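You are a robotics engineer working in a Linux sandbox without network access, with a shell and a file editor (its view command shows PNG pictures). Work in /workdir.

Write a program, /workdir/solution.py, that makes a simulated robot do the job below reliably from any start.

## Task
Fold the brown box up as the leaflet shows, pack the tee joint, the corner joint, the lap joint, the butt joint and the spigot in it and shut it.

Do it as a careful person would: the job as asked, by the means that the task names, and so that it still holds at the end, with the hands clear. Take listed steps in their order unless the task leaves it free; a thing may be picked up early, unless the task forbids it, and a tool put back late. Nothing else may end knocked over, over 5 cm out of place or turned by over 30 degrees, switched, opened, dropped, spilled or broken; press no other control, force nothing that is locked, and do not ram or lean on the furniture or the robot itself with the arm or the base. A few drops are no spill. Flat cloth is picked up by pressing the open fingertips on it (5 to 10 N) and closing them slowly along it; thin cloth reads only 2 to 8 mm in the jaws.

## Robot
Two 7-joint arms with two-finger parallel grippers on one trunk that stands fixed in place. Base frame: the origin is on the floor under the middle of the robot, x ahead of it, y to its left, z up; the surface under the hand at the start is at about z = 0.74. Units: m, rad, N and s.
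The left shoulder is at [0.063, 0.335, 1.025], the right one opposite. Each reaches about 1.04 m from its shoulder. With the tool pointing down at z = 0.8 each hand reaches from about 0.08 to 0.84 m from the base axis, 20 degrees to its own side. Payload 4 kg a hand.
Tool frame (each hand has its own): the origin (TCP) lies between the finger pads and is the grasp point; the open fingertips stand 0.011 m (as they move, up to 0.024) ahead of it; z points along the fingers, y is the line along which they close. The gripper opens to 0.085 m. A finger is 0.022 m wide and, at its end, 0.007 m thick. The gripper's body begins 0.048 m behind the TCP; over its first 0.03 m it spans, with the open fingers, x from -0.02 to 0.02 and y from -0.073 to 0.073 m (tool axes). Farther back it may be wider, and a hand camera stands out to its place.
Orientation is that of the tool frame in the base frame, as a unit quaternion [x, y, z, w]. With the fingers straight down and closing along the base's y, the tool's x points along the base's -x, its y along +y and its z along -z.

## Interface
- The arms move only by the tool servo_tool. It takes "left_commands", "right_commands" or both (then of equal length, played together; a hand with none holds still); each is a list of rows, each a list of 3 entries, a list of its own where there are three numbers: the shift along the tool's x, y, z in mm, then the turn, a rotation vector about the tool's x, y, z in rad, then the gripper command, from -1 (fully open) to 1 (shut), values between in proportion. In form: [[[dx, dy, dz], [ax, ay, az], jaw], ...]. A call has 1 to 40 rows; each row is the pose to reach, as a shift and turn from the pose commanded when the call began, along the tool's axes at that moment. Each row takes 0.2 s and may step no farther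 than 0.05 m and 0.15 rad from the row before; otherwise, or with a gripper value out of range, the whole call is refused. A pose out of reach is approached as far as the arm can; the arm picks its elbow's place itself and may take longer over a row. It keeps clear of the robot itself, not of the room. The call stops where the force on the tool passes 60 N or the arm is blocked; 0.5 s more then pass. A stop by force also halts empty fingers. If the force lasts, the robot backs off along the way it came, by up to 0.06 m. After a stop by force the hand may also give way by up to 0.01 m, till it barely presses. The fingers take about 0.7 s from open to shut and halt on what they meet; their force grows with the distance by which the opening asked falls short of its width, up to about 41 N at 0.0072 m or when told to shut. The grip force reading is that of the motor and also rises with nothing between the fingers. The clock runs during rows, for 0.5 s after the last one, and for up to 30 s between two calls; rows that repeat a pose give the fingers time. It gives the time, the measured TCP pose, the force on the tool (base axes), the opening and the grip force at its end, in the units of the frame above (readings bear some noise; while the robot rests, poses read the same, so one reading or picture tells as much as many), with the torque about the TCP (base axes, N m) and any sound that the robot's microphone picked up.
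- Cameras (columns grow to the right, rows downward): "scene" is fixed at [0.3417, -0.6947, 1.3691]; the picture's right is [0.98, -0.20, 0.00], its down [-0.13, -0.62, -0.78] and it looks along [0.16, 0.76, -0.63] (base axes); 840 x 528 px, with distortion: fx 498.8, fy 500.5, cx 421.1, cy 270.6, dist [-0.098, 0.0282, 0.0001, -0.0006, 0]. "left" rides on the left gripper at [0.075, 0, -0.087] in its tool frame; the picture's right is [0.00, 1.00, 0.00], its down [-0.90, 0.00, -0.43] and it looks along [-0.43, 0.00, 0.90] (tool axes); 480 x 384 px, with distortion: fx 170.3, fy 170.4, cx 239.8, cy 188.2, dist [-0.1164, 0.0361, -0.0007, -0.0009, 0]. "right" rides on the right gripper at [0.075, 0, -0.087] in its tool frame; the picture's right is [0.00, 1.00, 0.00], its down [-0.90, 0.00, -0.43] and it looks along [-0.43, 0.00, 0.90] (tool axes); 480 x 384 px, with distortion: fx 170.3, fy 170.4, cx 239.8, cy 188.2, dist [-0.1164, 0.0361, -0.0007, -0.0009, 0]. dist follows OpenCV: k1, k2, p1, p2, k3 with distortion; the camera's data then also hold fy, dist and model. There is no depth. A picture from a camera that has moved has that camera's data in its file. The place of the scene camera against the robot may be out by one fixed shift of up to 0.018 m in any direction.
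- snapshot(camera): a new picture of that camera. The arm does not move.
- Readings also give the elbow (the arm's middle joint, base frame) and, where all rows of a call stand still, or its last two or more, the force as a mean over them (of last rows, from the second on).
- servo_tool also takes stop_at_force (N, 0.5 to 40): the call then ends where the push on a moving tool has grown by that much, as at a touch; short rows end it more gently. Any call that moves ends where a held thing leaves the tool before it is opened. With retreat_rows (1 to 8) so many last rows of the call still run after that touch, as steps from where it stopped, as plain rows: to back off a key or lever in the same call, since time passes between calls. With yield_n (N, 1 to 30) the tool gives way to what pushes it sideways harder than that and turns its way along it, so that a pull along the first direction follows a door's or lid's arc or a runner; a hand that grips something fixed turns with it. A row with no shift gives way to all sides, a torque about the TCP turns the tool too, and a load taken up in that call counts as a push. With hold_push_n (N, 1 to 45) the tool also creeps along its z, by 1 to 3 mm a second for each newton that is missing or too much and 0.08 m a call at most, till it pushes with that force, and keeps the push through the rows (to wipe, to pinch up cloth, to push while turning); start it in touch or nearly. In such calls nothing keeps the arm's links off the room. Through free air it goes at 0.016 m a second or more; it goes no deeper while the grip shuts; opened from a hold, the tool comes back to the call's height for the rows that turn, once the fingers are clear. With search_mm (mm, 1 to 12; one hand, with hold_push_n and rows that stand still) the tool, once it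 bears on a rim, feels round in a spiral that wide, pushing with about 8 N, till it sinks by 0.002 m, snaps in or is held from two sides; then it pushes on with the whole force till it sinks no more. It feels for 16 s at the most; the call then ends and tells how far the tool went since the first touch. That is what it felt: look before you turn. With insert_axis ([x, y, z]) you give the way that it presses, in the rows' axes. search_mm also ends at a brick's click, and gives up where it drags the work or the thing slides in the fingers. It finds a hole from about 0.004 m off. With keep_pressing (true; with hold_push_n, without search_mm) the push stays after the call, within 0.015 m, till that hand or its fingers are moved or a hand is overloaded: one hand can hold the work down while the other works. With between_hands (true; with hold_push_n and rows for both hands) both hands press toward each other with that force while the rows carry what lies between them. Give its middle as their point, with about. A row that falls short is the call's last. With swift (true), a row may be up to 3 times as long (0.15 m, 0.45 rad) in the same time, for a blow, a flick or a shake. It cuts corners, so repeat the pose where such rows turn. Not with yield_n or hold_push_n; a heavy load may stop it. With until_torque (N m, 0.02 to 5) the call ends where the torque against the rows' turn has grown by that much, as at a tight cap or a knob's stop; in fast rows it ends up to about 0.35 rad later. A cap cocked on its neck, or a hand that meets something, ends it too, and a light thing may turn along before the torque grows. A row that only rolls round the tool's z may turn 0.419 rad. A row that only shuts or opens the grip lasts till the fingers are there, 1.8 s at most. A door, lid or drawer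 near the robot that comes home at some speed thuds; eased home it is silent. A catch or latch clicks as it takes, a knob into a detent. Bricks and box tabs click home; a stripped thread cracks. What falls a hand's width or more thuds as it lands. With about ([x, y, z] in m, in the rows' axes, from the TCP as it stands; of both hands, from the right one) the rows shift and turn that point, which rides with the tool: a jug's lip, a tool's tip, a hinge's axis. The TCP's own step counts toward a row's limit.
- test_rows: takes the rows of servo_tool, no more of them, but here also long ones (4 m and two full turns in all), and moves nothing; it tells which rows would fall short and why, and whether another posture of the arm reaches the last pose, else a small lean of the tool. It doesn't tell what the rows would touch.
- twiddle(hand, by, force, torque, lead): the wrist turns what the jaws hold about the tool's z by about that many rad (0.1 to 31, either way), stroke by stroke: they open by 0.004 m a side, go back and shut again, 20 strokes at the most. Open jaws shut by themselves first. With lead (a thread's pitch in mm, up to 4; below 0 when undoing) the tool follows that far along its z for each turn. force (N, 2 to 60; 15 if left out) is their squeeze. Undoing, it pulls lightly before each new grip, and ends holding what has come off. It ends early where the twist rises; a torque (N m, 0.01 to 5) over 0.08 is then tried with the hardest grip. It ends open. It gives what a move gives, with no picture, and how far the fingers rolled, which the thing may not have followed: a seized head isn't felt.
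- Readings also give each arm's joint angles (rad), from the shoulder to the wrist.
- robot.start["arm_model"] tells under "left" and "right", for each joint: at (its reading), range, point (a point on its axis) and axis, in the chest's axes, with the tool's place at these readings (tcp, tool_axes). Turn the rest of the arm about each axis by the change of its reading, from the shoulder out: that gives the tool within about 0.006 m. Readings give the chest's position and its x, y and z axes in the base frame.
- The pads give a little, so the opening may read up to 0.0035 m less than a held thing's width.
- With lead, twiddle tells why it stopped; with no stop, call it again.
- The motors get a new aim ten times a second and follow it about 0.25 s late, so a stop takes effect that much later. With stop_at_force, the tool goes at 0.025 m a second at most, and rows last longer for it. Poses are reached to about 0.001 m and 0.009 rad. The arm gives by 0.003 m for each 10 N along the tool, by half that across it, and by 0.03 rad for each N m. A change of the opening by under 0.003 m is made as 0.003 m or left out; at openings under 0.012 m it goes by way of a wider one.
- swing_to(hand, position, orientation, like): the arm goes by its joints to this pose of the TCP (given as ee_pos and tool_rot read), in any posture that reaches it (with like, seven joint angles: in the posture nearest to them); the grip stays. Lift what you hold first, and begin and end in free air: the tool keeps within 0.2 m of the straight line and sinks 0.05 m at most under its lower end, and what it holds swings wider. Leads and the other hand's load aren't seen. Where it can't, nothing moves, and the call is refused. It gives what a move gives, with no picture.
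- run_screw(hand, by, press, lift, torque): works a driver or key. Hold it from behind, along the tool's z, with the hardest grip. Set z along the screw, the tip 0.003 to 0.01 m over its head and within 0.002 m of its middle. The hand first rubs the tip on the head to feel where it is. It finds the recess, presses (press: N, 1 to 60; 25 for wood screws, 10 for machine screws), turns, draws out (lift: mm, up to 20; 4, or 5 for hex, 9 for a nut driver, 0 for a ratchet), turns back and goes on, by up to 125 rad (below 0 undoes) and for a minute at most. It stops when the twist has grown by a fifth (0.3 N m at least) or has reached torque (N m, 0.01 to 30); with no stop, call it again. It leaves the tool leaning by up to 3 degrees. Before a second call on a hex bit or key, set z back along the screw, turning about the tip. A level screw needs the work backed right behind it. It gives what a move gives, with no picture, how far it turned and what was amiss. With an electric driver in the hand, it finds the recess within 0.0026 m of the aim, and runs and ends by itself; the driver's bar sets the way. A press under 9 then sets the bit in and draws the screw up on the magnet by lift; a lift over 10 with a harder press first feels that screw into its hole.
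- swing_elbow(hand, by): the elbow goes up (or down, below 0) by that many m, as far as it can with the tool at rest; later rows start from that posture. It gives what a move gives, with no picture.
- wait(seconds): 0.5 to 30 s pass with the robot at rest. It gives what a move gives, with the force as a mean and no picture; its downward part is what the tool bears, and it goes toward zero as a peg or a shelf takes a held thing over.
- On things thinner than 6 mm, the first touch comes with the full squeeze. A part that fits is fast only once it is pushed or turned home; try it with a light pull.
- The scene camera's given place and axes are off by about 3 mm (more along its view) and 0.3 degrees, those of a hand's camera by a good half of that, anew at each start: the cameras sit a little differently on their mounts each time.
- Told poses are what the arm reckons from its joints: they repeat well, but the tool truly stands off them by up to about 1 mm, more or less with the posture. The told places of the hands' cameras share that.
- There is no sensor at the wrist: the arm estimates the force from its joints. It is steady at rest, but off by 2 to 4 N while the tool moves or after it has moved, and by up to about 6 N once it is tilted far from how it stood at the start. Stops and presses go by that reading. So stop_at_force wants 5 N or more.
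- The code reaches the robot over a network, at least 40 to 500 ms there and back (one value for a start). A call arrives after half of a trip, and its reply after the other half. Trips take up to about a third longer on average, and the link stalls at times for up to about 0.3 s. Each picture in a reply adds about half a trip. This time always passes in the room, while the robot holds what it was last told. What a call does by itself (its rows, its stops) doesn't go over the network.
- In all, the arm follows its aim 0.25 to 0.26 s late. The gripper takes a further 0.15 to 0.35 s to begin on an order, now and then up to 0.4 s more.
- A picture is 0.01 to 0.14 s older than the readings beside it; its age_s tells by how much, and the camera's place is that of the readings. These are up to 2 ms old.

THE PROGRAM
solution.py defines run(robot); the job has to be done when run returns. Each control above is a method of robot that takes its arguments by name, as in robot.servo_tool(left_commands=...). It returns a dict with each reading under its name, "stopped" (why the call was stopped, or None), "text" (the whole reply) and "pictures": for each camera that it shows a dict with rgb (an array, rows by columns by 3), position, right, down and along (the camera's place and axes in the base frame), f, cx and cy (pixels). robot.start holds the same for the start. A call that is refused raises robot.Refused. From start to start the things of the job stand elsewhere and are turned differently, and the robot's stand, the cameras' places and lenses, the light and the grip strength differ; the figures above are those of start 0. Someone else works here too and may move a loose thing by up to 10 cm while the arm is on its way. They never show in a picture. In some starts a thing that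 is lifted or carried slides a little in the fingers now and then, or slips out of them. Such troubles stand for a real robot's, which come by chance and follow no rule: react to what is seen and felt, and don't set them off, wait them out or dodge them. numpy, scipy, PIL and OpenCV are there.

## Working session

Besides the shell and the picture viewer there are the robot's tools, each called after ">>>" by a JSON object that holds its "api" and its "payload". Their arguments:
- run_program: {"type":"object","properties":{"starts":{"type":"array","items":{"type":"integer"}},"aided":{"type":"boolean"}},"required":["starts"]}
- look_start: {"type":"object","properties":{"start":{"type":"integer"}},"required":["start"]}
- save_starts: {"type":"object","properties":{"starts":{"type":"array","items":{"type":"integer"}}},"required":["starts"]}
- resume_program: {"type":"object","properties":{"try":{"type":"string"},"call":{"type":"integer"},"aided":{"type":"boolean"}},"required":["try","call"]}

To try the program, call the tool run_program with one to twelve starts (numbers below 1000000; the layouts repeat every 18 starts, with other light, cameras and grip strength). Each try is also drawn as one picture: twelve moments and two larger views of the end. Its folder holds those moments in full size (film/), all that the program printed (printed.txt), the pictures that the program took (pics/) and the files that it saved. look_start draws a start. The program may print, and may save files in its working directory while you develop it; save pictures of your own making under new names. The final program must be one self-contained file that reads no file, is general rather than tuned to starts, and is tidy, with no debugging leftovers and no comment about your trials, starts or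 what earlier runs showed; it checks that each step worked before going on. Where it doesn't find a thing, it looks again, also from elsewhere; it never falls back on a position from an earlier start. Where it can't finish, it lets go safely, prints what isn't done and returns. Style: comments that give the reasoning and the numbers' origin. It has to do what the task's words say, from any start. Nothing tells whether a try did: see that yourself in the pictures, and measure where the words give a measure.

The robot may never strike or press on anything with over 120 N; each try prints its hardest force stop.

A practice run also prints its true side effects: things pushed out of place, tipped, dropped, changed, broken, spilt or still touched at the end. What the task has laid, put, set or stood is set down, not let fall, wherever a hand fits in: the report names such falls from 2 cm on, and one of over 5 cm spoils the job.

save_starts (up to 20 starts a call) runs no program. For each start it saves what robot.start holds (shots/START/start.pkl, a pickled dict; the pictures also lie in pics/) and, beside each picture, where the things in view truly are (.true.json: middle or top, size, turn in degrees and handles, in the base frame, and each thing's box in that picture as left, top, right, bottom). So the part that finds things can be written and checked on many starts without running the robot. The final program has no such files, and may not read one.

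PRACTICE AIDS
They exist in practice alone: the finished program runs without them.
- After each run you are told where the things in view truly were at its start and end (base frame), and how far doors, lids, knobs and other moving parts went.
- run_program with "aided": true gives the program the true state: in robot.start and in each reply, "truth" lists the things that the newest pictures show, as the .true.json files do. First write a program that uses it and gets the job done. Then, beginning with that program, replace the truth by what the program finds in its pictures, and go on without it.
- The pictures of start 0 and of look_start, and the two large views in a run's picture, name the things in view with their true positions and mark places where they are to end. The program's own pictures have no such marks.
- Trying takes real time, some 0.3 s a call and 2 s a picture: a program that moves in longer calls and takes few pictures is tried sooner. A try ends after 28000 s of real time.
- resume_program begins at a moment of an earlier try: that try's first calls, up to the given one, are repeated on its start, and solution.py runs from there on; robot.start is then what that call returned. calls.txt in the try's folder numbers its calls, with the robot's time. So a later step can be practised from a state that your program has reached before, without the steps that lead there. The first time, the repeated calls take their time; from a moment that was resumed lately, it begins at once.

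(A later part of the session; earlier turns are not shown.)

```bash
cd /workdir; ls; ls runs | tail -20; wc -l src/*.py; cat dev/build.py
```

```text
dev
pics
runs
shots
solution.py
src
start0
067_start146
068_start142
069_start142
070_start142
071_start142
072_start142
073_start142
074_start133
075_start133
076_start133
077_start133
078_start140
079_start143
080_start143
081_start148
081_start152
081_start154
081_start155
081_start159
081_start161
  187 src/a_geometry.py
  319 src/b_vision.py
  253 src/c_motion.py
  390 src/d_folding.py
  389 src/e_job.py
 1538 total
"""build.py [final] | [from=RUN:step] [last=step] [todo=a,b] [cheat=1] [extra=file]"""
import sys,glob,base64,pickle,zlib
o=dict(a.split('=',1) if '=' in a else (a,1) for a in sys.argv[1:])
s=''.join(open(f).read() for f in sorted(glob.glob('/workdir/src/*.py')))
if 'final' not in o:
    state=first=None
    if 'from' in o:
        run,first=o['from'].split(':'); d=glob.glob('/workdir/runs/%s*'%run)[0]
        raw=open('%s/state_%s.z'%(d,first),'rb').read(); state=base64.b64encode(raw).decode()
        print('resume',d.split('/')[-1],'call',pickle.loads(zlib.decompress(raw))['n'])
    s+=open('/workdir/dev/tail.py').read()
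    if 'extra' in o: s+=open('/workdir/dev/'+o['extra']).read()
    s+='\nSRC=%r\nTRACE=%r; CAMS=%r'%([l if 'def ' in l else '' for l in s.split('\n')],o['trace'].split(',') if 'trace' in o else None,o.get('cams','right').split(','))
    s+='\nCHEAT=%r; FIRST=%r; LAST=%r; TODO=%r\nSTATE=%r\n'%(bool(o.get('cheat')),o.get('first',first),o.get('last'),o['todo'].split(',') if 'todo' in o else None,state)
open('/workdir/solution.py','w').write(s); compile(s,'solution.py','exec')
```

```bash
cd /workdir; cat src/a_geometry.py src/b_vision.py
```

```text
"""Fold the brown mailer box, pack the five weld samples in it and shut it.

Lengths are in mm and angles in degrees, except at the robot's interface.

The box frame has its origin on the table under the middle of the box's base; y points to the
lid and x to the right. The blank is first turned so that its lid points away from the robot.
Every fold is then a fixed path in that frame, and the hand cameras find the frame anew
and check the result between the folds.

Creased card springs back: a crease stays elastic up to about 14 degrees, and beyond that it
comes to rest at about 0.6 of the angle at which it was held for some seconds. A panel that
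has to stand by itself is therefore bent to about 160 degrees and held there.
"""
import contextlib
import math

import cv2
import numpy as np
from scipy.optimize import least_squares, linear_sum_assignment
from scipy.spatial.transform import Rotation

SIDE = {'right': 1, 'left': -1}          # sign of the box's x on each hand's side
OTHER = {'right': 'left', 'left': 'right'}
REACH = 720         # from the shoulder to the wrist, a little short of the stretched arm
NEAREST = 255       # the same, with the elbow bent nearly to its stop


class Hitch(Exception):
    """Something was seen or felt that should not be; the step can be tried again."""


class Unfinished(Exception):
    """A step has failed, and trying it again has not helped."""


def sind(angle):
    return math.sin(math.radians(angle))


def cosd(angle):
    return math.cos(math.radians(angle))


def wrap(angle, period=360):
    return (angle + period / 2) % period - period / 2


def turn(x=0.0, y=0.0, z=0.0):
    """The matrix of a rotation vector given in degrees."""
    return Rotation.from_rotvec(np.radians([x, y, z])).as_matrix()


def shoulder(hand):
    return np.array([63, -SIDE[hand] * 335])


def from_shoulder(hand, point):
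    return np.asarray(point)[:2] - shoulder(hand)


def bearing(hand, point):
    x, y = from_shoulder(hand, point)
    return math.degrees(math.atan2(y, x))


def in_reach(hand, point):
    """With the fingers down on the table, the wrist is about level with the shoulder."""
    return NEAREST < np.linalg.norm(from_shoulder(hand, point)) < REACH - 5


def own_hand(point):
    return 'left' if point[1] > 0 else 'right'


def hand_for(point):
    own = own_hand(point)
    return OTHER[own] if in_reach(OTHER[own], point) and not in_reach(own, point) else own


# --------------------------------------------------------------------------------------
# The blank, as measured in rectified pictures of it
# --------------------------------------------------------------------------------------

CARD = 3.0          # thickness; the hinges lie in the middle of the card
HALF_X = 101.6      # middle of the base to the hinges of the sides
HALF_Y = 71.7       # middle of the base to the hinges of the front and back walls
WALL = 48.0         # height of the walls
EAR_Y = 68.2        # middle of the base to the hinges of the ears
LID_X = 97.0        # middle of the lid to the hinges of its wings
LID = 133.0         # depth of the lid
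WING = 40.5         # width of a wing
FLAP = 39.0         # depth of the tuck flap
INNER = 52.0        # top of the front wall to the free edge of the inner wall
TOP = WALL + CARD   # height of the finished box


def make_panels():
    """name: (parent, a point on the hinge, the way from the hinge across the panel, outline)"""
    def both(*half):
        return [*half, *((-x, y) for x, y in reversed(half))]

    top, lid, edge = HALF_Y + WALL, HALF_Y + WALL + LID, HALF_X + WALL
    rim = top + 6.6
    panels = {
        'base': (None, (0, 0), (0, 1), both((HALF_X, -HALF_Y), (HALF_X, HALF_Y))),
        'front': ('base', (0, -HALF_Y), (0, -1), both((HALF_X, -top), (HALF_X, -HALF_Y))),
        'rim': ('front', (0, -top), (0, -1), both((98, -rim), (98, -top))),
        'inner': ('rim', (0, -rim), (0, -1), both((95.5, -top - INNER), (98, -rim))),
        'back': ('base', (0, HALF_Y), (0, 1), both((HALF_X, HALF_Y), (HALF_X, top))),
        'lid': ('back', (0, top), (0, 1), both((LID_X, top), (LID_X, lid))),
        'flap': ('lid', (0, lid), (0, 1), both((91.5, lid), (80.5, lid + FLAP))),
    }
    for hand, s in SIDE.items():
        def own(*points):
            return [(s * x, y) for x, y in points]

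        side = hand + ' side'
        panels[side] = ('base', (s * HALF_X, 0), (s, 0),
                        own((HALF_X, -EAR_Y), (edge, -EAR_Y), (edge, EAR_Y), (HALF_X, EAR_Y)))
        for name, e, end in (('back', 1, 123), ('front', -1, 126.6)):
            panels[f'{hand} {name} ear'] = (side, (0, e * EAR_Y), (0, e), own(
                (104, e * EAR_Y), (148, e * EAR_Y), (148, e * (end - 20)), (138, e * end), (104, e * end)))
        panels[hand + ' wing'] = ('lid', (s * LID_X, 0), (s, 0), own(
            (LID_X, 122), (108, 128), (117, 137), (127, 150), (LID_X + WING, 171),
            (LID_X + WING, 229), (LID_X, 245.5)))
        panels[hand + ' tab'] = ('inner', (0, -rim), (0, -1), own((39, -175), (73, -175), (73, -160), (39, -160)))
    return panels


PANELS = make_panels()


class Frame:
    """An upright frame on the table; heading is the bearing of its y from the robot's x."""

    def __init__(self, x, y, z, heading):
        self.origin = np.array([x, y, z], float)
        self.heading = heading
        self.axes = turn(z=heading - 90)

    def world(self, points):
        return self.origin + np.asarray(points, float) @ self.axes.T

    def local(self, points):
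        return (np.asarray(points, float) - self.origin) @ self.axes

    def shifted(self, x, y, turned=0):
        return Frame(*self.world((x, y, 0)), self.heading + turned)

    def pose(self, hand, at, cam=90, lean=(0, 0), gap=0, touch=(0, 0)):
        """The hand's pose that puts a point of the fingertips at `at`.

        cam is the side on which the hand's camera rides: 0 toward y, 90 outward, -90 inward
        and -180 toward -y. lean tips the wrist toward x and y. gap is the opening. touch is
        the offset of the touching point from the middle between the tips, along x and y.
        """
        lean = self.axes[:2, :2] @ lean
        offset = turn(-lean[1], lean[0]) @ self.axes @ [*touch, -tip_ahead(gap)]
        return np.array([*(self.world(at) - offset), self.heading - SIDE[hand] * cam, *lean, gap])


def tip_ahead(gap):
    """How far the fingertips stand ahead of the TCP: they ride on links 57.5 long, which
    gives the 11 (open) to 24 (shut) of the gripper's data."""
    return math.sqrt(57.5 ** 2 - (gap / 2 - 5.7) ** 2) - 33.4


def corners(box, folds):
    """Each panel's corners, on both faces, in the base frame, with the hinges at `folds`."""
    placed, found = {None: (box.axes, box.origin)}, {}
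    for name, (parent, hinge, across, outline) in PANELS.items():
        axes, origin = placed[parent]
        angle = folds.get(name, 0)
        if angle:
            fold, pivot = turn(across[1] * angle, -across[0] * angle), np.array([*hinge, CARD / 2])
            axes, origin = axes @ fold, origin + axes @ (pivot - fold @ pivot)
        placed[name] = axes, origin
        found[name] = origin + np.array([(x, y, z) for z in (0, CARD) for x, y in outline]) @ axes.T
    return found


def lid_point(back, lid, along, off=0.0):
    """Box (y, z) of a point `along` the lid from its hinge and `off` it to the outside."""
    slope = back + lid
    return np.array([HALF_Y + WALL * cosd(back) + along * cosd(slope) + off * sind(slope),
                     CARD / 2 + WALL * sind(back) + along * sind(slope) - off * cosd(slope)])


# --------------------------------------------------------------------------------------
# Seeing
# --------------------------------------------------------------------------------------

# On a scale of warmth from the blue table (0) to the brown card (1), bare steel reads about
# 0.42 and the sheen of the lamps on the table up to 0.25.
IS_TABLE, IS_STEEL, IS_CARD = 0.25, 0.42, 0.7


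class Camera:
    """What is learnt about one hand camera: its colour cast and the error of its mount."""

    def __init__(self):
        self.table, self.card = None, None      # log(red / blue) of the two
        self.mount = np.zeros(6)                # shift and turn in the camera's own axes


class Picture:
    """A snapshot, freed of lens distortion."""

    def __init__(self, shot, camera):
        self.camera = camera
        self.position = np.array(shot['position'], float) * 1000
        self.axes = np.array([shot['right'], shot['down'], shot['along']], float).T
        self.f, self.middle = shot['f'], np.array([shot['cx'], shot['cy']])
        lens = np.array([[self.f, 0, shot['cx']], [0, shot.get('fy', self.f), shot['cy']], [0, 0, 1]])
        ideal = np.array([[self.f, 0, shot['cx']], [0, self.f, shot['cy']], [0, 0, 1]])
        rgb = np.asarray(shot['rgb'], np.float32)
        maps = cv2.initUndistortRectifyMap(lens, np.array(shot.get('dist', [0.0] * 5), float), None,
                                           ideal, rgb.shape[1::-1], cv2.CV_32FC1)
        rgb = cv2.remap(cv2.GaussianBlur(rgb, (0, 0), 0.6), *maps, cv2.INTER_LINEAR,
                        borderMode=cv2.BORDER_REPLICATE)
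        self.red, self.blue = rgb[..., 0] + 8, rgb[..., 2] + 8      # 8 levels damp the grain in shadows
        self.chroma = np.log(self.red / self.blue)

    def warmth(self):
        """A lamp's glint burns out the colour of steel; the matt table never gets that bright."""
        warmth = (self.chroma - self.camera.table) / (self.camera.card - self.camera.table)
        return np.where(self.red > 250, np.maximum(warmth, IS_STEEL), warmth)

    def place(self):
        mount = self.camera.mount
        return self.position + self.axes @ mount[:3], self.axes @ turn(*mount[3:])

    def project(self, points):
        """Pixels of points in the base frame; those behind the camera land far outside."""
        position, axes = self.place()
        seen = (points - position) @ axes
        return self.middle + self.f * seen[..., :2] / np.maximum(seen[..., 2:], 5)

    def on_plane(self, pixels, z):
        """Where the rays through pixels meet the level z."""
        position, axes = self.place()
        flat = (np.asarray(pixels, float) - self.middle) / self.f
        rays = np.concatenate([flat, np.ones_like(flat[..., :1])], -1) @ axes.T
        return position + rays * (z - position[2]) / np.minimum(rays[..., 2:], -1e-3)

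    def cover(self, solids):
        """The mask of the pixels that convex solids, given by their corners, cover."""
        mask = np.zeros(self.chroma.shape, np.uint8)
        for points in solids:
            hull = cv2.convexHull(np.round(self.project(points) * 8).astype(np.int32))
            cv2.fillConvexPoly(mask, hull, 1, shift=3)
        return mask


def sample(image, pixels):
    """The image's values at pixels (an array of rows x columns x 2); NaN outside it."""
    pixels = pixels.astype(np.float32)
    return cv2.remap(image.astype(np.float32), pixels[..., 0], pixels[..., 1], cv2.INTER_LINEAR,
                     borderMode=cv2.BORDER_CONSTANT, borderValue=math.nan)


def find_edges(picture, solids, reach):
    """Match the model's outline to steps from card to table, up to `reach` pixels from it.

    A match is: the numbers of the two corners that the outline runs between, the share of
    the way from one to the other, the outward normal, and the pixel of the step. Asking for
    card on one side and table on the other leaves out fingers, samples, floor and shadows.
    """
    ends, shares, normals, pixels, first = [], [], [], [], 0
    position, axes = picture.place()
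    for points in solids:
        seen, depth = picture.project(points), (points - position) @ axes[:, 2]
        hull = cv2.convexHull(seen.astype(np.float32), returnPoints=False)[:, 0]
        for a, b in zip(hull, np.roll(hull, -1)):
            run = seen[b] - seen[a]
            length = np.linalg.norm(run)
            if length < 7 or min(depth[a], depth[b]) < 30:
                continue
            for part in np.arange(3, length - 3, 3) / length:
                ends.append((first + a, first + b))
                shares.append(part * depth[a] / (part * depth[a] + (1 - part) * depth[b]))
                normals.append(np.array([run[1], -run[0]]) / length)
                pixels.append(seen[a] + part * run)
        first += len(points)
    ends, shares = np.array(ends, int).reshape(-1, 2), np.array(shares)
    normals, pixels = np.reshape(normals, (-1, 2)), np.reshape(pixels, (-1, 2))
    if not len(ends):
        return ends, shares, normals, pixels
    offsets = np.arange(-reach - 3, reach + 3.1, 0.5)
    lines = pixels[:, None] + offsets[:, None] * normals[:, None]
    exposed = np.all(sample(picture.cover(solids), lines[:, (offsets >= 2) & (offsets <= 4)]) < 0.5, 1)
    warmth = sample(picture.warmth(), lines)
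    # Red less the table's share of blue mixes linearly in a blurred edge, unlike the warmth.
    brown = sample(picture.red - math.exp(picture.camera.table) * picture.blue, lines)
    fall = np.nan_to_num(brown[:, 3:-7] - brown[:, 7:-3])       # over 2 pixels, 3 from the line's ends
    steps = fall[:, 1:-1] * ((warmth[:, :-12] > IS_CARD) & (warmth[:, 12:] < IS_TABLE + 0.1))
    rows, best = np.arange(len(ends)), steps.argmax(1)
    before, peak, after = (fall[rows, best + k] for k in range(3))
    good = exposed & (steps[rows, best] > 8) & (peak >= before) & (peak > after)
    fine = 0.25 * (before - after) / np.minimum(before - 2 * peak + after, -1e-6)
    pixels = pixels + (offsets[best + 6] + fine)[:, None] * normals
    return ends[good], shares[good], normals[good], pixels[good]


def fit_box(pictures, box, folds, free=(), calibrate=False, reaches=(8, 4, 2)):
    """Fit the box's place, and the hinges named in `free`, to its outline in the pictures.

    With calibrate the cameras' mounts are fitted too, which takes views from all round.
    Returns the frame, the hinge angles and the number of outline points that agree.
    """
    cameras = list({id(p.camera): p.camera for p in pictures}.values()) if calibrate else []
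    start = np.array([*box.origin[:2], box.heading, *(folds.get(name, 0) for name in free), *[0] * 6 * len(cameras)])
    # Loose priors keep what no edge shows where it was; the mounts' are the cameras' stated errors.
    spread = np.array([30, 30, 10, *[15] * len(free), *([1, 1, 1, 0.1, 0.1, 0.1] * len(cameras))])

    def model(values):
        for camera, mount in zip(cameras, values[3 + len(free):].reshape(-1, 6)):
            camera.mount = mount
        return Frame(*values[:2], box.origin[2], values[2]), {**folds, **dict(zip(free, values[3:]))}

    def misses(values):
        points = np.vstack(list(corners(*model(values)).values()))
        across = [((p.project(points[ends[:, 0]] + shares[:, None] * np.diff(points[ends], axis=1)[:, 0])
                    - pixels) * normals).sum(1) for p, (ends, shares, normals, pixels) in zip(pictures, edges)]
        return np.concatenate([*across, (values - start) / spread])

    values = start
    for reach in reaches:
        solids = list(corners(*model(values)).values())
        edges = [find_edges(p, solids, reach) for p in pictures]
        values = least_squares(misses, values, loss='soft_l1', f_scale=reach / 4, x_scale=spread, max_nfev=20).x
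    agree = int((abs(misses(values)[:-len(values)]) < 1).sum())
    return *model(values), agree


def bare_share(pictures, box, folds):
    """In how many of a thousand pixels well inside the model's outline the table shows."""
    solids = corners(box, folds).values()
    inside = np.concatenate([p.warmth()[cv2.erode(p.cover(solids), disc(5)) > 0] for p in pictures])
    return round(1000 * np.mean(inside < IS_TABLE))


def hinge_angle(pictures, box, folds, name, angles):
    """Of these angles for one hinge, the one at which the model covers card and spares table."""
    votes = []
    for p in pictures:
        warmth = p.warmth()
        votes.append(0.5 * (warmth > IS_CARD) - (warmth < IS_TABLE))    # the floor can pass for card

    def score(angle):
        solids = corners(box, {**folds, name: angle}).values()
        return sum((p.cover(solids) * vote).sum() for p, vote in zip(pictures, votes))

    return max(angles, key=score)


class Plan:
    """The table from above, put together from what `solids` do not hide in several pictures."""

    CELL = 2.5
    XS, YS = np.arange(100, 1000, CELL), np.arange(-600, 600, CELL)     # all that the hands reach

    def __init__(self, pictures, z, solids=()):
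        self.z = z
        self.points = np.stack([*np.meshgrid(self.XS, self.YS, indexing='ij'),
                                np.full((len(self.XS), len(self.YS)), z + 6)], -1)
        pixels = [p.project(self.points) for p in pictures]
        self.learn_colours(pictures, pixels)
        # Fingers, sheen and tall things hide the table in some views, and steel mirrors it in
        # one or two. The value a third of the way up from the coldest is proof against both.
        views = np.sort([sample(np.where(p.cover(solids), math.nan, p.warmth()), at)
                         for p, at in zip(pictures, pixels)], axis=0)
        third = np.isfinite(views).sum(0, keepdims=True) // 3
        warmth = np.take_along_axis(views, third, 0)[0]
        self.table, self.card, self.hidden = warmth < IS_TABLE - 0.05, warmth > IS_CARD, np.isnan(warmth)

    def learn_colours(self, pictures, pixels):
        """In front of the robot the commonest cold colour is the table, and the warm one the card."""
        near = (abs(self.points[..., 0] - 550) < 170) & (abs(self.points[..., 1]) < 400)
        for camera in {p.camera for p in pictures if p.camera.table is None}:
            seen = np.concatenate([sample(p.chroma, at)[near]
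                                   for p, at in zip(pictures, pixels) if p.camera is camera])
            seen = seen[~np.isnan(seen)]
            middle = np.percentile(seen, [5, 95]).mean()
            camera.table = np.percentile(seen[seen < middle], 35)       # under the sheen
            camera.card = np.median(seen[seen > middle + 0.15])

    def cells(self, points):
        """(column, row) of points in the base frame."""
        return np.round((np.asarray(points)[..., 1::-1] - [self.YS[0], self.XS[0]]) / self.CELL).astype(np.int32)

    def footprint(self, box, folds, margin=0, above=0, below=math.inf):
        """The mask of the cells under the panels whose tops are between two heights."""
        mask = np.zeros(self.table.shape, np.uint8)
        for points in corners(box, folds).values():
            if above < points[:, 2].max() - self.z < below:
                cv2.fillConvexPoly(mask, cv2.convexHull(self.cells(points)), 1)
        return self.grown(mask, margin)

    def at(self, cells, point):
        return cells[tuple(self.cells(point)[::-1])]

    def grown(self, mask, margin):
        return cv2.distanceTransform(np.uint8(mask == 0), cv2.DIST_L2, 5) * self.CELL <= margin

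    def find_box(self, folds, headings):
        """Try the box's outline at every place and heading: card inside it, table around it."""
        pad, half, best = 90, 130, (-1, None)       # in cells: the lid ends 292 mm from the origin
        card, table = (cv2.copyMakeBorder(m.astype(np.float32), *[pad] * 4, cv2.BORDER_CONSTANT)
                       for m in (self.card, self.table))
        for heading in headings:
            middle = Frame(self.XS[half], self.YS[half], self.z, heading)
            inside = self.footprint(middle, folds, below=60)[:2 * half + 1, :2 * half + 1]
            around = self.grown(inside, 15) & ~inside
            score = (cv2.matchTemplate(card, np.float32(inside / inside.sum()), cv2.TM_CCORR)
                     + cv2.matchTemplate(table, np.float32(around / around.sum()), cv2.TM_CCORR))
            _, top, _, (column, row) = cv2.minMaxLoc(score)
            if top > best[0]:
                best = top, Frame(self.XS[row + half - pad], self.YS[column + half - pad], self.z, heading)
        return best[1] if best[0] > 1.4 else None       # 2 is a perfect match, bare floor gives 1

    def sort_out(self, box, folds):
        """Tell the samples from the fixed things; a sample has free table all round it."""
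        own = self.footprint(box, folds, 8)
        steel = ~self.table & ~self.grown(self.card | self.hidden, 4)
        count, labels = cv2.connectedComponents(cv2.morphologyEx(np.uint8(steel), cv2.MORPH_OPEN, disc(4)))
        self.free, self.spots = self.table | own, []
        for patch in (labels == k for k in range(1, count)):
            around = self.grown(patch, 14) & ~self.grown(patch, 6)
            area, middle = patch.sum() * self.CELL ** 2, self.points[patch].mean(0)[:2]
            # The largest sample covers 40 x 48 mm; of the corner joint half may mirror the table.
            near = np.linalg.norm(from_shoulder(own_hand(middle), middle)) < REACH + 110    # for a leaning hand
            if 300 < area < 3200 and self.free[around].mean() > 0.7 and near and not around[:, [0, -1]].any():
                self.spots.append(middle)
                self.free |= self.grown(patch, 10)
        self.free = cv2.morphologyEx(np.uint8(self.free), cv2.MORPH_CLOSE, disc(9)) > 0       # specks

    def limits(self):
        """The x of the table's near edge, and of the leaflet where it stands behind the box's places."""
        edge = self.XS[np.argmax(self.table[:, abs(self.YS) < 450].mean(1) > 0.4)]
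        blocked = ~self.free[:, (self.YS > -180) & (self.YS < 110)].all(1) & (self.XS > edge + 250)
        return edge, self.XS[np.argmax(blocked)] if blocked.any() else self.XS[-1]

    def corner(self, start, goal, toll):
        """Where the way of two straight legs turns that costs least, by a map of tolls per mm."""
        points, costs = self.points[::6, ::6, :2].reshape(-1, 2), 0
        for end in (start[:2], goal[:2]):
            cells = self.cells(points + np.linspace(0, 1, 40)[:, None, None] * (end - points))
            costs += toll[cells[..., 1], cells[..., 0]].mean(0) * np.linalg.norm(end - points, axis=1)
        return points[costs.argmin()]

    def distance(self, point):
        return np.linalg.norm(self.points[..., :2] - point[:2], axis=-1)


def disc(size):
    return cv2.getStructuringElement(cv2.MORPH_ELLIPSE, (size, size))


class Sample:
    """A weld sample as it lies. Its seam is `width` long and runs along the x of `frame`, at y = `seam`."""

    def __init__(self, frame, width, length, seam, tube):
        self.frame, self.width, self.length, self.seam, self.tube = frame, width, length, seam, tube


class Patch:
    """A square of one picture, rectified to 1 mm at the height of the samples' plates.

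    For the box's floor, `known` is the mask of the samples that were there before.
    """

    def __init__(self, picture, frame, half, known=None):
        self.frame, self.half = frame, half
        x, y = np.meshgrid(*[np.arange(-half, half + 1.0)] * 2)
        pixels = picture.project(frame.world(np.stack([x, y, np.full_like(x, 8)], -1)))
        warmth = cv2.GaussianBlur(np.nan_to_num(sample(picture.warmth(), pixels)), (0, 0), 1)
        self.light = np.nan_to_num(sample(np.log(picture.red + picture.blue), pixels))
        # Weld beads are as warm as card but narrower, and card's blurred rim passes for steel.
        card = cv2.morphologyEx(np.uint8(warmth > IS_CARD), cv2.MORPH_OPEN, disc(11))
        sheen = np.minimum(cv2.GaussianBlur(cv2.morphologyEx(warmth, cv2.MORPH_OPEN, np.ones((47, 47))), (0, 0), 8), 0.2)
        if known is None:
            steel = (warmth > (sheen + IS_STEEL) / 2) & (card == 0)
        else:
            steel = (abs(x) < HALF_X - 2) & (abs(y) < HALF_Y - 2) & (card == 0) & (cv2.dilate(known, disc(7)) == 0)
        self.steel = cv2.morphologyEx(np.uint8(steel), cv2.MORPH_OPEN, disc(13))

    def samples(self):
        """Those that lie wholly in the square, nearest to its middle first."""
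        found = []
        for outline in cv2.findContours(self.steel, cv2.RETR_EXTERNAL, cv2.CHAIN_APPROX_NONE)[0]:
            middle, sizes, angle = cv2.minAreaRect(outline)
            if outline.min() == 0 or outline.max() == 2 * self.half or cv2.contourArea(outline) < 450:
                continue
            # The seam shows as lines along one side of the rectangle; the spigot's is a ring.
            upright = cv2.warpAffine(self.light, cv2.getRotationMatrix2D(middle, angle, 1), self.light.shape)
            inside = cv2.getRectSubPix(upright, tuple(max(int(size) - 8, 5) for size in sizes), middle)
            along, across = (np.abs(np.gradient(inside, axis=axis)).mean(1 - axis) for axis in (1, 0))
            if along.mean() > across.mean():
                along, across, sizes, angle = across, along[::-1], sizes[::-1], angle + 90
            tube = across.mean() < 1.2 * along.mean() and min(sizes) > 33
            seam = np.average(np.arange(len(across)) - (len(across) - 1) / 2, weights=across ** 2)
            x, y, _ = self.frame.world([*(np.array(middle) - self.half), 0])
            frame = Frame(x, y, self.frame.origin[2], self.frame.heading + angle)
            found.append(Sample(frame, *sizes, 0 if tube else seam, tube))
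        return sorted(found, key=lambda s: np.linalg.norm(s.frame.origin - self.frame.origin))
```

```bash
cd /workdir; cat src/c_motion.py
```

```text
# --------------------------------------------------------------------------------------
# Moving
# --------------------------------------------------------------------------------------

# A pose is the array [x, y, z, yaw, lean toward x, lean toward y, gap] of the TCP in the
# base frame. Such poses can be blended, and a yaw keeps count of the wrist's turns.

def tool_axes(pose):
    return turn(-pose[5], pose[4]) @ turn(z=pose[3]) @ np.diag([1.0, -1, -1])


def moved(pose, x=0.0, y=0.0, z=0.0):
    return pose + [x, y, z, 0, 0, 0, 0]


def with_gap(pose, gap):
    return np.array([*pose[:6], gap])


class Arms:
    """Moves the two hands along lists of poses and keeps their latest readings."""

    STIFFNESS = 2.1     # N for each mm that a hand is told to go below what it bears on

    def __init__(self, robot):
        self.robot, self.reply, self.clicks = robot, robot.start, 0
        self.table = 740.0
        self.aim = {}

    def take(self, reply):
        self.reply = reply
        self.clicks += str(reply.get('heard', '')).count('click')

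    def go_home(self):
        """Put each arm in the one posture whose joints have room for all the folds."""
        for hand in (*SIDE, *SIDE):     # an arm that was in the other's way has gone by the second round
            if hand not in self.aim:
                home = np.array([430, -SIDE[hand] * 220, self.table + 260, SIDE[hand] * 90, 0, 0, self.width(hand)])
                try:
                    self.take(self.robot.swing_to(
                        hand=hand, position=(home[:3] / 1000).tolist(),
                        orientation=Rotation.from_matrix(tool_axes(home)).as_quat().tolist(),
                        like=[-0.2, 0.55, -0.85, 1.5, 0.42, 1.3, 0.9]))
                except self.robot.Refused:
                    continue
                if not self.reply['stopped']:
                    self.aim[hand] = home
        if len(self.aim) < 2:
            raise Unfinished('the arms cannot get to their working posture')

    def width(self, hand):
        return self.reply[hand + '_gripper_width'] * 1000

    def force(self, hand):
        return np.array(self.reply[hand + '_contact_force'])

    def pose(self, hand):
        """The measured pose, with the gap that was asked for."""
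        axes = Rotation.from_quat(self.reply[hand + '_tool_rot']).as_matrix()
        up, aim = -axes[:, 2], self.aim[hand]
        lean = up[:2] * math.degrees(math.acos(min(up[2], 1))) / max(math.hypot(*up[:2]), 1e-9)
        x, y, _ = turn(-lean[1], lean[0]).T @ axes[:, 0]
        yaw = aim[3] + wrap(math.degrees(math.atan2(y, x)) - aim[3])
        return np.array([*np.array(self.reply[hand + '_ee_pos']) * 1000, yaw, *lean, aim[6]])

    def miss(self, hand):
        """How far what the hand touches keeps it from its aim; finer than the force reading."""
        return (self.pose(hand) - self.aim[hand])[:3]

    def divide(self, hand, way, step):
        """Poses no more than `step` mm and 8 degrees apart, to keep within a row's limits."""
        poses = []
        for start, end in zip([self.aim[hand], *way], way):
            change = end - start
            count = math.ceil(max(np.linalg.norm(change[:3]) / step, np.linalg.norm(change[3:6]) / 8, 1) - 1e-6)
            poses += [with_gap(start + change * k / count, end[6]) for k in range(1, count + 1)]
        return poses

    def row(self, hand, pose):
        axes = tool_axes(self.aim[hand])
        return [(axes.T @ (pose - self.aim[hand])[:3]).tolist(),
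                Rotation.from_matrix(axes.T @ tool_axes(pose)).as_rotvec().tolist(),
                float(np.clip(1 - 2 * pose[6] / 85, -1, 1))]

    def go(self, ways, step=45, touch=None, carrying=None):
        """Follow a list of poses with each hand named; `step` mm take 0.2 s.

        With `touch` (N) the move ends at a touch, and tells whether it did. `carrying` names
        a hand whose load must stay in it. Any other stop is a Hitch.
        """
        ways = {hand: self.divide(hand, way, step) for hand, way in ways.items()}
        for _ in range(12):         # far more calls than the longest move takes
            count = min(max(map(len, ways.values())), 40)
            if not count:
                return False
            meant = {hand: (ways.get(hand) or [self.aim[hand]]) for hand in SIDE}
            meant = {hand: way + way[-1:] * (count - len(way)) for hand, way in meant.items()}
            rows = {hand + '_commands': [self.row(hand, pose) for pose in meant[hand][:count]] for hand in ways}
            self.take(self.robot.servo_tool(**rows, **({'stop_at_force': touch} if touch else {})))
            stop = self.reply['stopped']
            for hand in SIDE:
                # A stop drops the aims of both hands: the robot goes on from where it got to.
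                self.aim[hand] = meant[hand][count - 1]
                if stop or any(key.startswith(hand + ' hand out of reach') for key in self.reply):
                    if not stop and np.linalg.norm(self.miss(hand)) > 15:
                        self.aim[hand] = self.pose(hand)
                        raise Hitch(f'the {hand} hand cannot reach its aim')
                    self.aim[hand] = self.pose(hand)
            if carrying and self.width(carrying) < 10:
                raise Hitch('the sample has slipped out')
            if not stop:
                ways = {hand: way[count:] for hand, way in ways.items()}
            elif 'held thing' in stop:      # card that shifts at a finger sets this stop off too
                row = int(stop.split()[3])
                ways = {hand: self.divide(hand, way[row - 1:], 45) for hand, way in meant.items()}
            elif touch:
                return True
            else:
                raise Hitch(stop)
        raise Hitch('the move keeps stopping')

    def above(self, hand, pose, height):
        """The pose raised to a height, and drawn in if the wrist (310 behind the TCP) would be out of reach."""
        pose = moved(pose, z=max(self.table + height - pose[2], 0))
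        wrist = pose[:3] - 310 * tool_axes(pose)[:, 2]
        away = from_shoulder(hand, wrist)
        most = math.sqrt(REACH ** 2 - (wrist[2] - 1025) ** 2)
        return moved(pose, *(away * min(most / np.linalg.norm(away) - 1, 0)))

    def travel(self, goals, height=110):
        """Straight up to a height that clears what lies between, over, and straight down."""
        self.go({hand: [self.above(hand, self.aim[hand], height), self.above(hand, goal, height), goal]
                 for hand, goal in goals.items()})

    def pressing(self, hand, pose, depth):
        """The aim with which a hand at `pose` bears straight down. Loaded from below, the
        arm also gives outward, by 0.4 of the depth."""
        away = from_shoulder(hand, pose)
        return moved(pose, *(-0.4 * depth * away / np.linalg.norm(away)), -depth)

    def wait(self, seconds):
        if seconds:
            self.take(self.robot.wait(seconds=seconds))

    def correct_aims(self):
        """With both hands in free air, drop any error that stops have left in the aims."""
        for hand in SIDE:
            if np.abs(self.pose(hand) - self.aim[hand]).max() > 1.5:
                self.aim[hand] = self.pose(hand)

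    def let_go(self):
        """Set down a sample, ease any grip, and draw both hands back along their fingers."""
        for hand in self.aim:
            width, pose = self.width(hand), self.pose(hand)
            try:
                if pose[6] == 0 and width > 17:
                    self.go({hand: [moved(pose, z=self.table + tip_ahead(width) - pose[2])]}, touch=8)
                    pose = self.pose(hand)
                if width > max(pose[6], 2):
                    pose = with_gap(pose, width + 10)
                clear = moved(pose, *(-50 * tool_axes(pose)[:, 2]))
                self.go({hand: [pose] * 5 + [clear, self.above(hand, clear, 240)]}, step=20)
            except Hitch as hitch:
                print(f'The {hand} hand is not clear: {hitch}')


class Bench:
    """The arms, and what their cameras have shown of the table and the box."""

    def __init__(self, robot):
        self.robot, self.arms = robot, Arms(robot)
        self.cameras = {hand: Camera() for hand in SIDE}
        self.plan, self.edge, self.leaflet = None, None, None
        self.box, self.folds = None, {}

    def picture(self, hand):
        return Picture(self.robot.snapshot(camera=hand)['pictures'][hand], self.cameras[hand])

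    def look_round(self, ahead):
        """Four views from each hand. The fingers hide a third of each, so the hands turn between them."""
        room, pictures = Frame(0, 0, self.arms.table, 0), []
        for cam, x, y, lean in ((-180, 430, 180, 0), (-90, 450, 200, 0), (0, 470, 150, -20), (90, 480, 110, 0)):
            self.arms.travel({hand: room.pose(hand, (s * y, x + ahead, 280), cam, (0, lean), 85)
                              for hand, s in SIDE.items()}, 240)
            pictures += [self.picture(hand) for hand in SIDE]
        return pictures

    def search(self, pictures):
        # Once its walls stand, the box looks much the same from both ends.
        headings = range(-44, 45, 4) if self.folds else range(-180, 180, 4)
        return Plan(pictures, self.arms.table).find_box(self.folds, headings)

    def map_table(self, pictures):
        self.plan = Plan(pictures, self.arms.table, corners(self.box, self.folds).values())
        self.plan.sort_out(self.box, self.folds)

    def first_survey(self):
        """Find the blank, the table's height and its limits, and calibrate the cameras on the blank."""
        for ahead in (0, 50, -40):
            pictures = self.look_round(ahead)
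            box = self.search(pictures)
            if box:
                self.feel_table(box)
                self.box = fit_box(pictures, Frame(*box.origin[:2], self.arms.table, box.heading), {}, calibrate=True)[0]
                self.map_table(pictures)
                self.edge, self.leaflet = self.plan.limits()
                return
        raise Unfinished('the brown box is not to be seen')

    def survey(self):
        """Find the box, the samples and the free room anew. A raised lid can mislead the search."""
        pictures = self.look_round(0)
        fits = [fit_box(pictures, box, self.folds, reaches=(24, 16, 8, 4, 2))
                for box in (self.box, self.search(pictures)) if box]
        self.box = max(fits, key=lambda fit: fit[2])[0]
        self.map_table(pictures)

    def feel_table(self, box):
        """The fingertips must get within a millimetre of the table, so feel for its height."""
        middle = Frame(*box.world((0, 60, 0)), 0)
        hand = 'left' if middle.origin[1] > 0 else 'right'
        self.arms.travel({hand: middle.pose(hand, (0, 0, 25)),
                          OTHER[hand]: middle.pose(OTHER[hand], (-SIDE[hand] * 220, 0, 280), gap=85)}, 240)
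        if not self.arms.go({hand: [middle.pose(hand, (0, 0, -20))]}, touch=8):
            raise Unfinished('the table is not where it should be')
        self.arms.go({hand: [moved(self.arms.aim[hand], z=-3)] * 3})
        self.arms.table = self.arms.pose(hand)[2] - tip_ahead(0) - CARD

    def look(self, *hinges, y=40):
        """Find the box anew from both sides, level with its y, and measure these hinges."""
        for again in (False, True, True):
            if again:
                self.survey()
            middle = Frame(*self.box.world((0, y, 0)), 0)
            self.arms.travel({hand: middle.pose(hand, (s * 130, 0, 190), 90, (s * 20, 0), 85)
                              for hand, s in SIDE.items()}, 200)
            self.arms.wait(0.5)     # a picture may be older than its pose: let the hands come to rest
            self.arms.correct_aims()
            pictures = [self.picture(hand) for hand in SIDE]
            box, folds, agree, bare = self.measure(pictures, hinges)
            if agree > 60 and bare < 25:      # a true fit has 100 to 300 points on its side
                self.box, self.folds = box, folds
                return
        raise Unfinished('the box does not look as it should')

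    def measure(self, pictures, hinges):
        folds = dict(self.folds)
        for name in hinges:
            folds[name] = hinge_angle(pictures, self.box, folds, name, range(0, 125, 6))
        box, folds, agree = fit_box(pictures, self.box, folds, hinges)
        return box, folds, agree, bare_share(pictures, box, folds)
```

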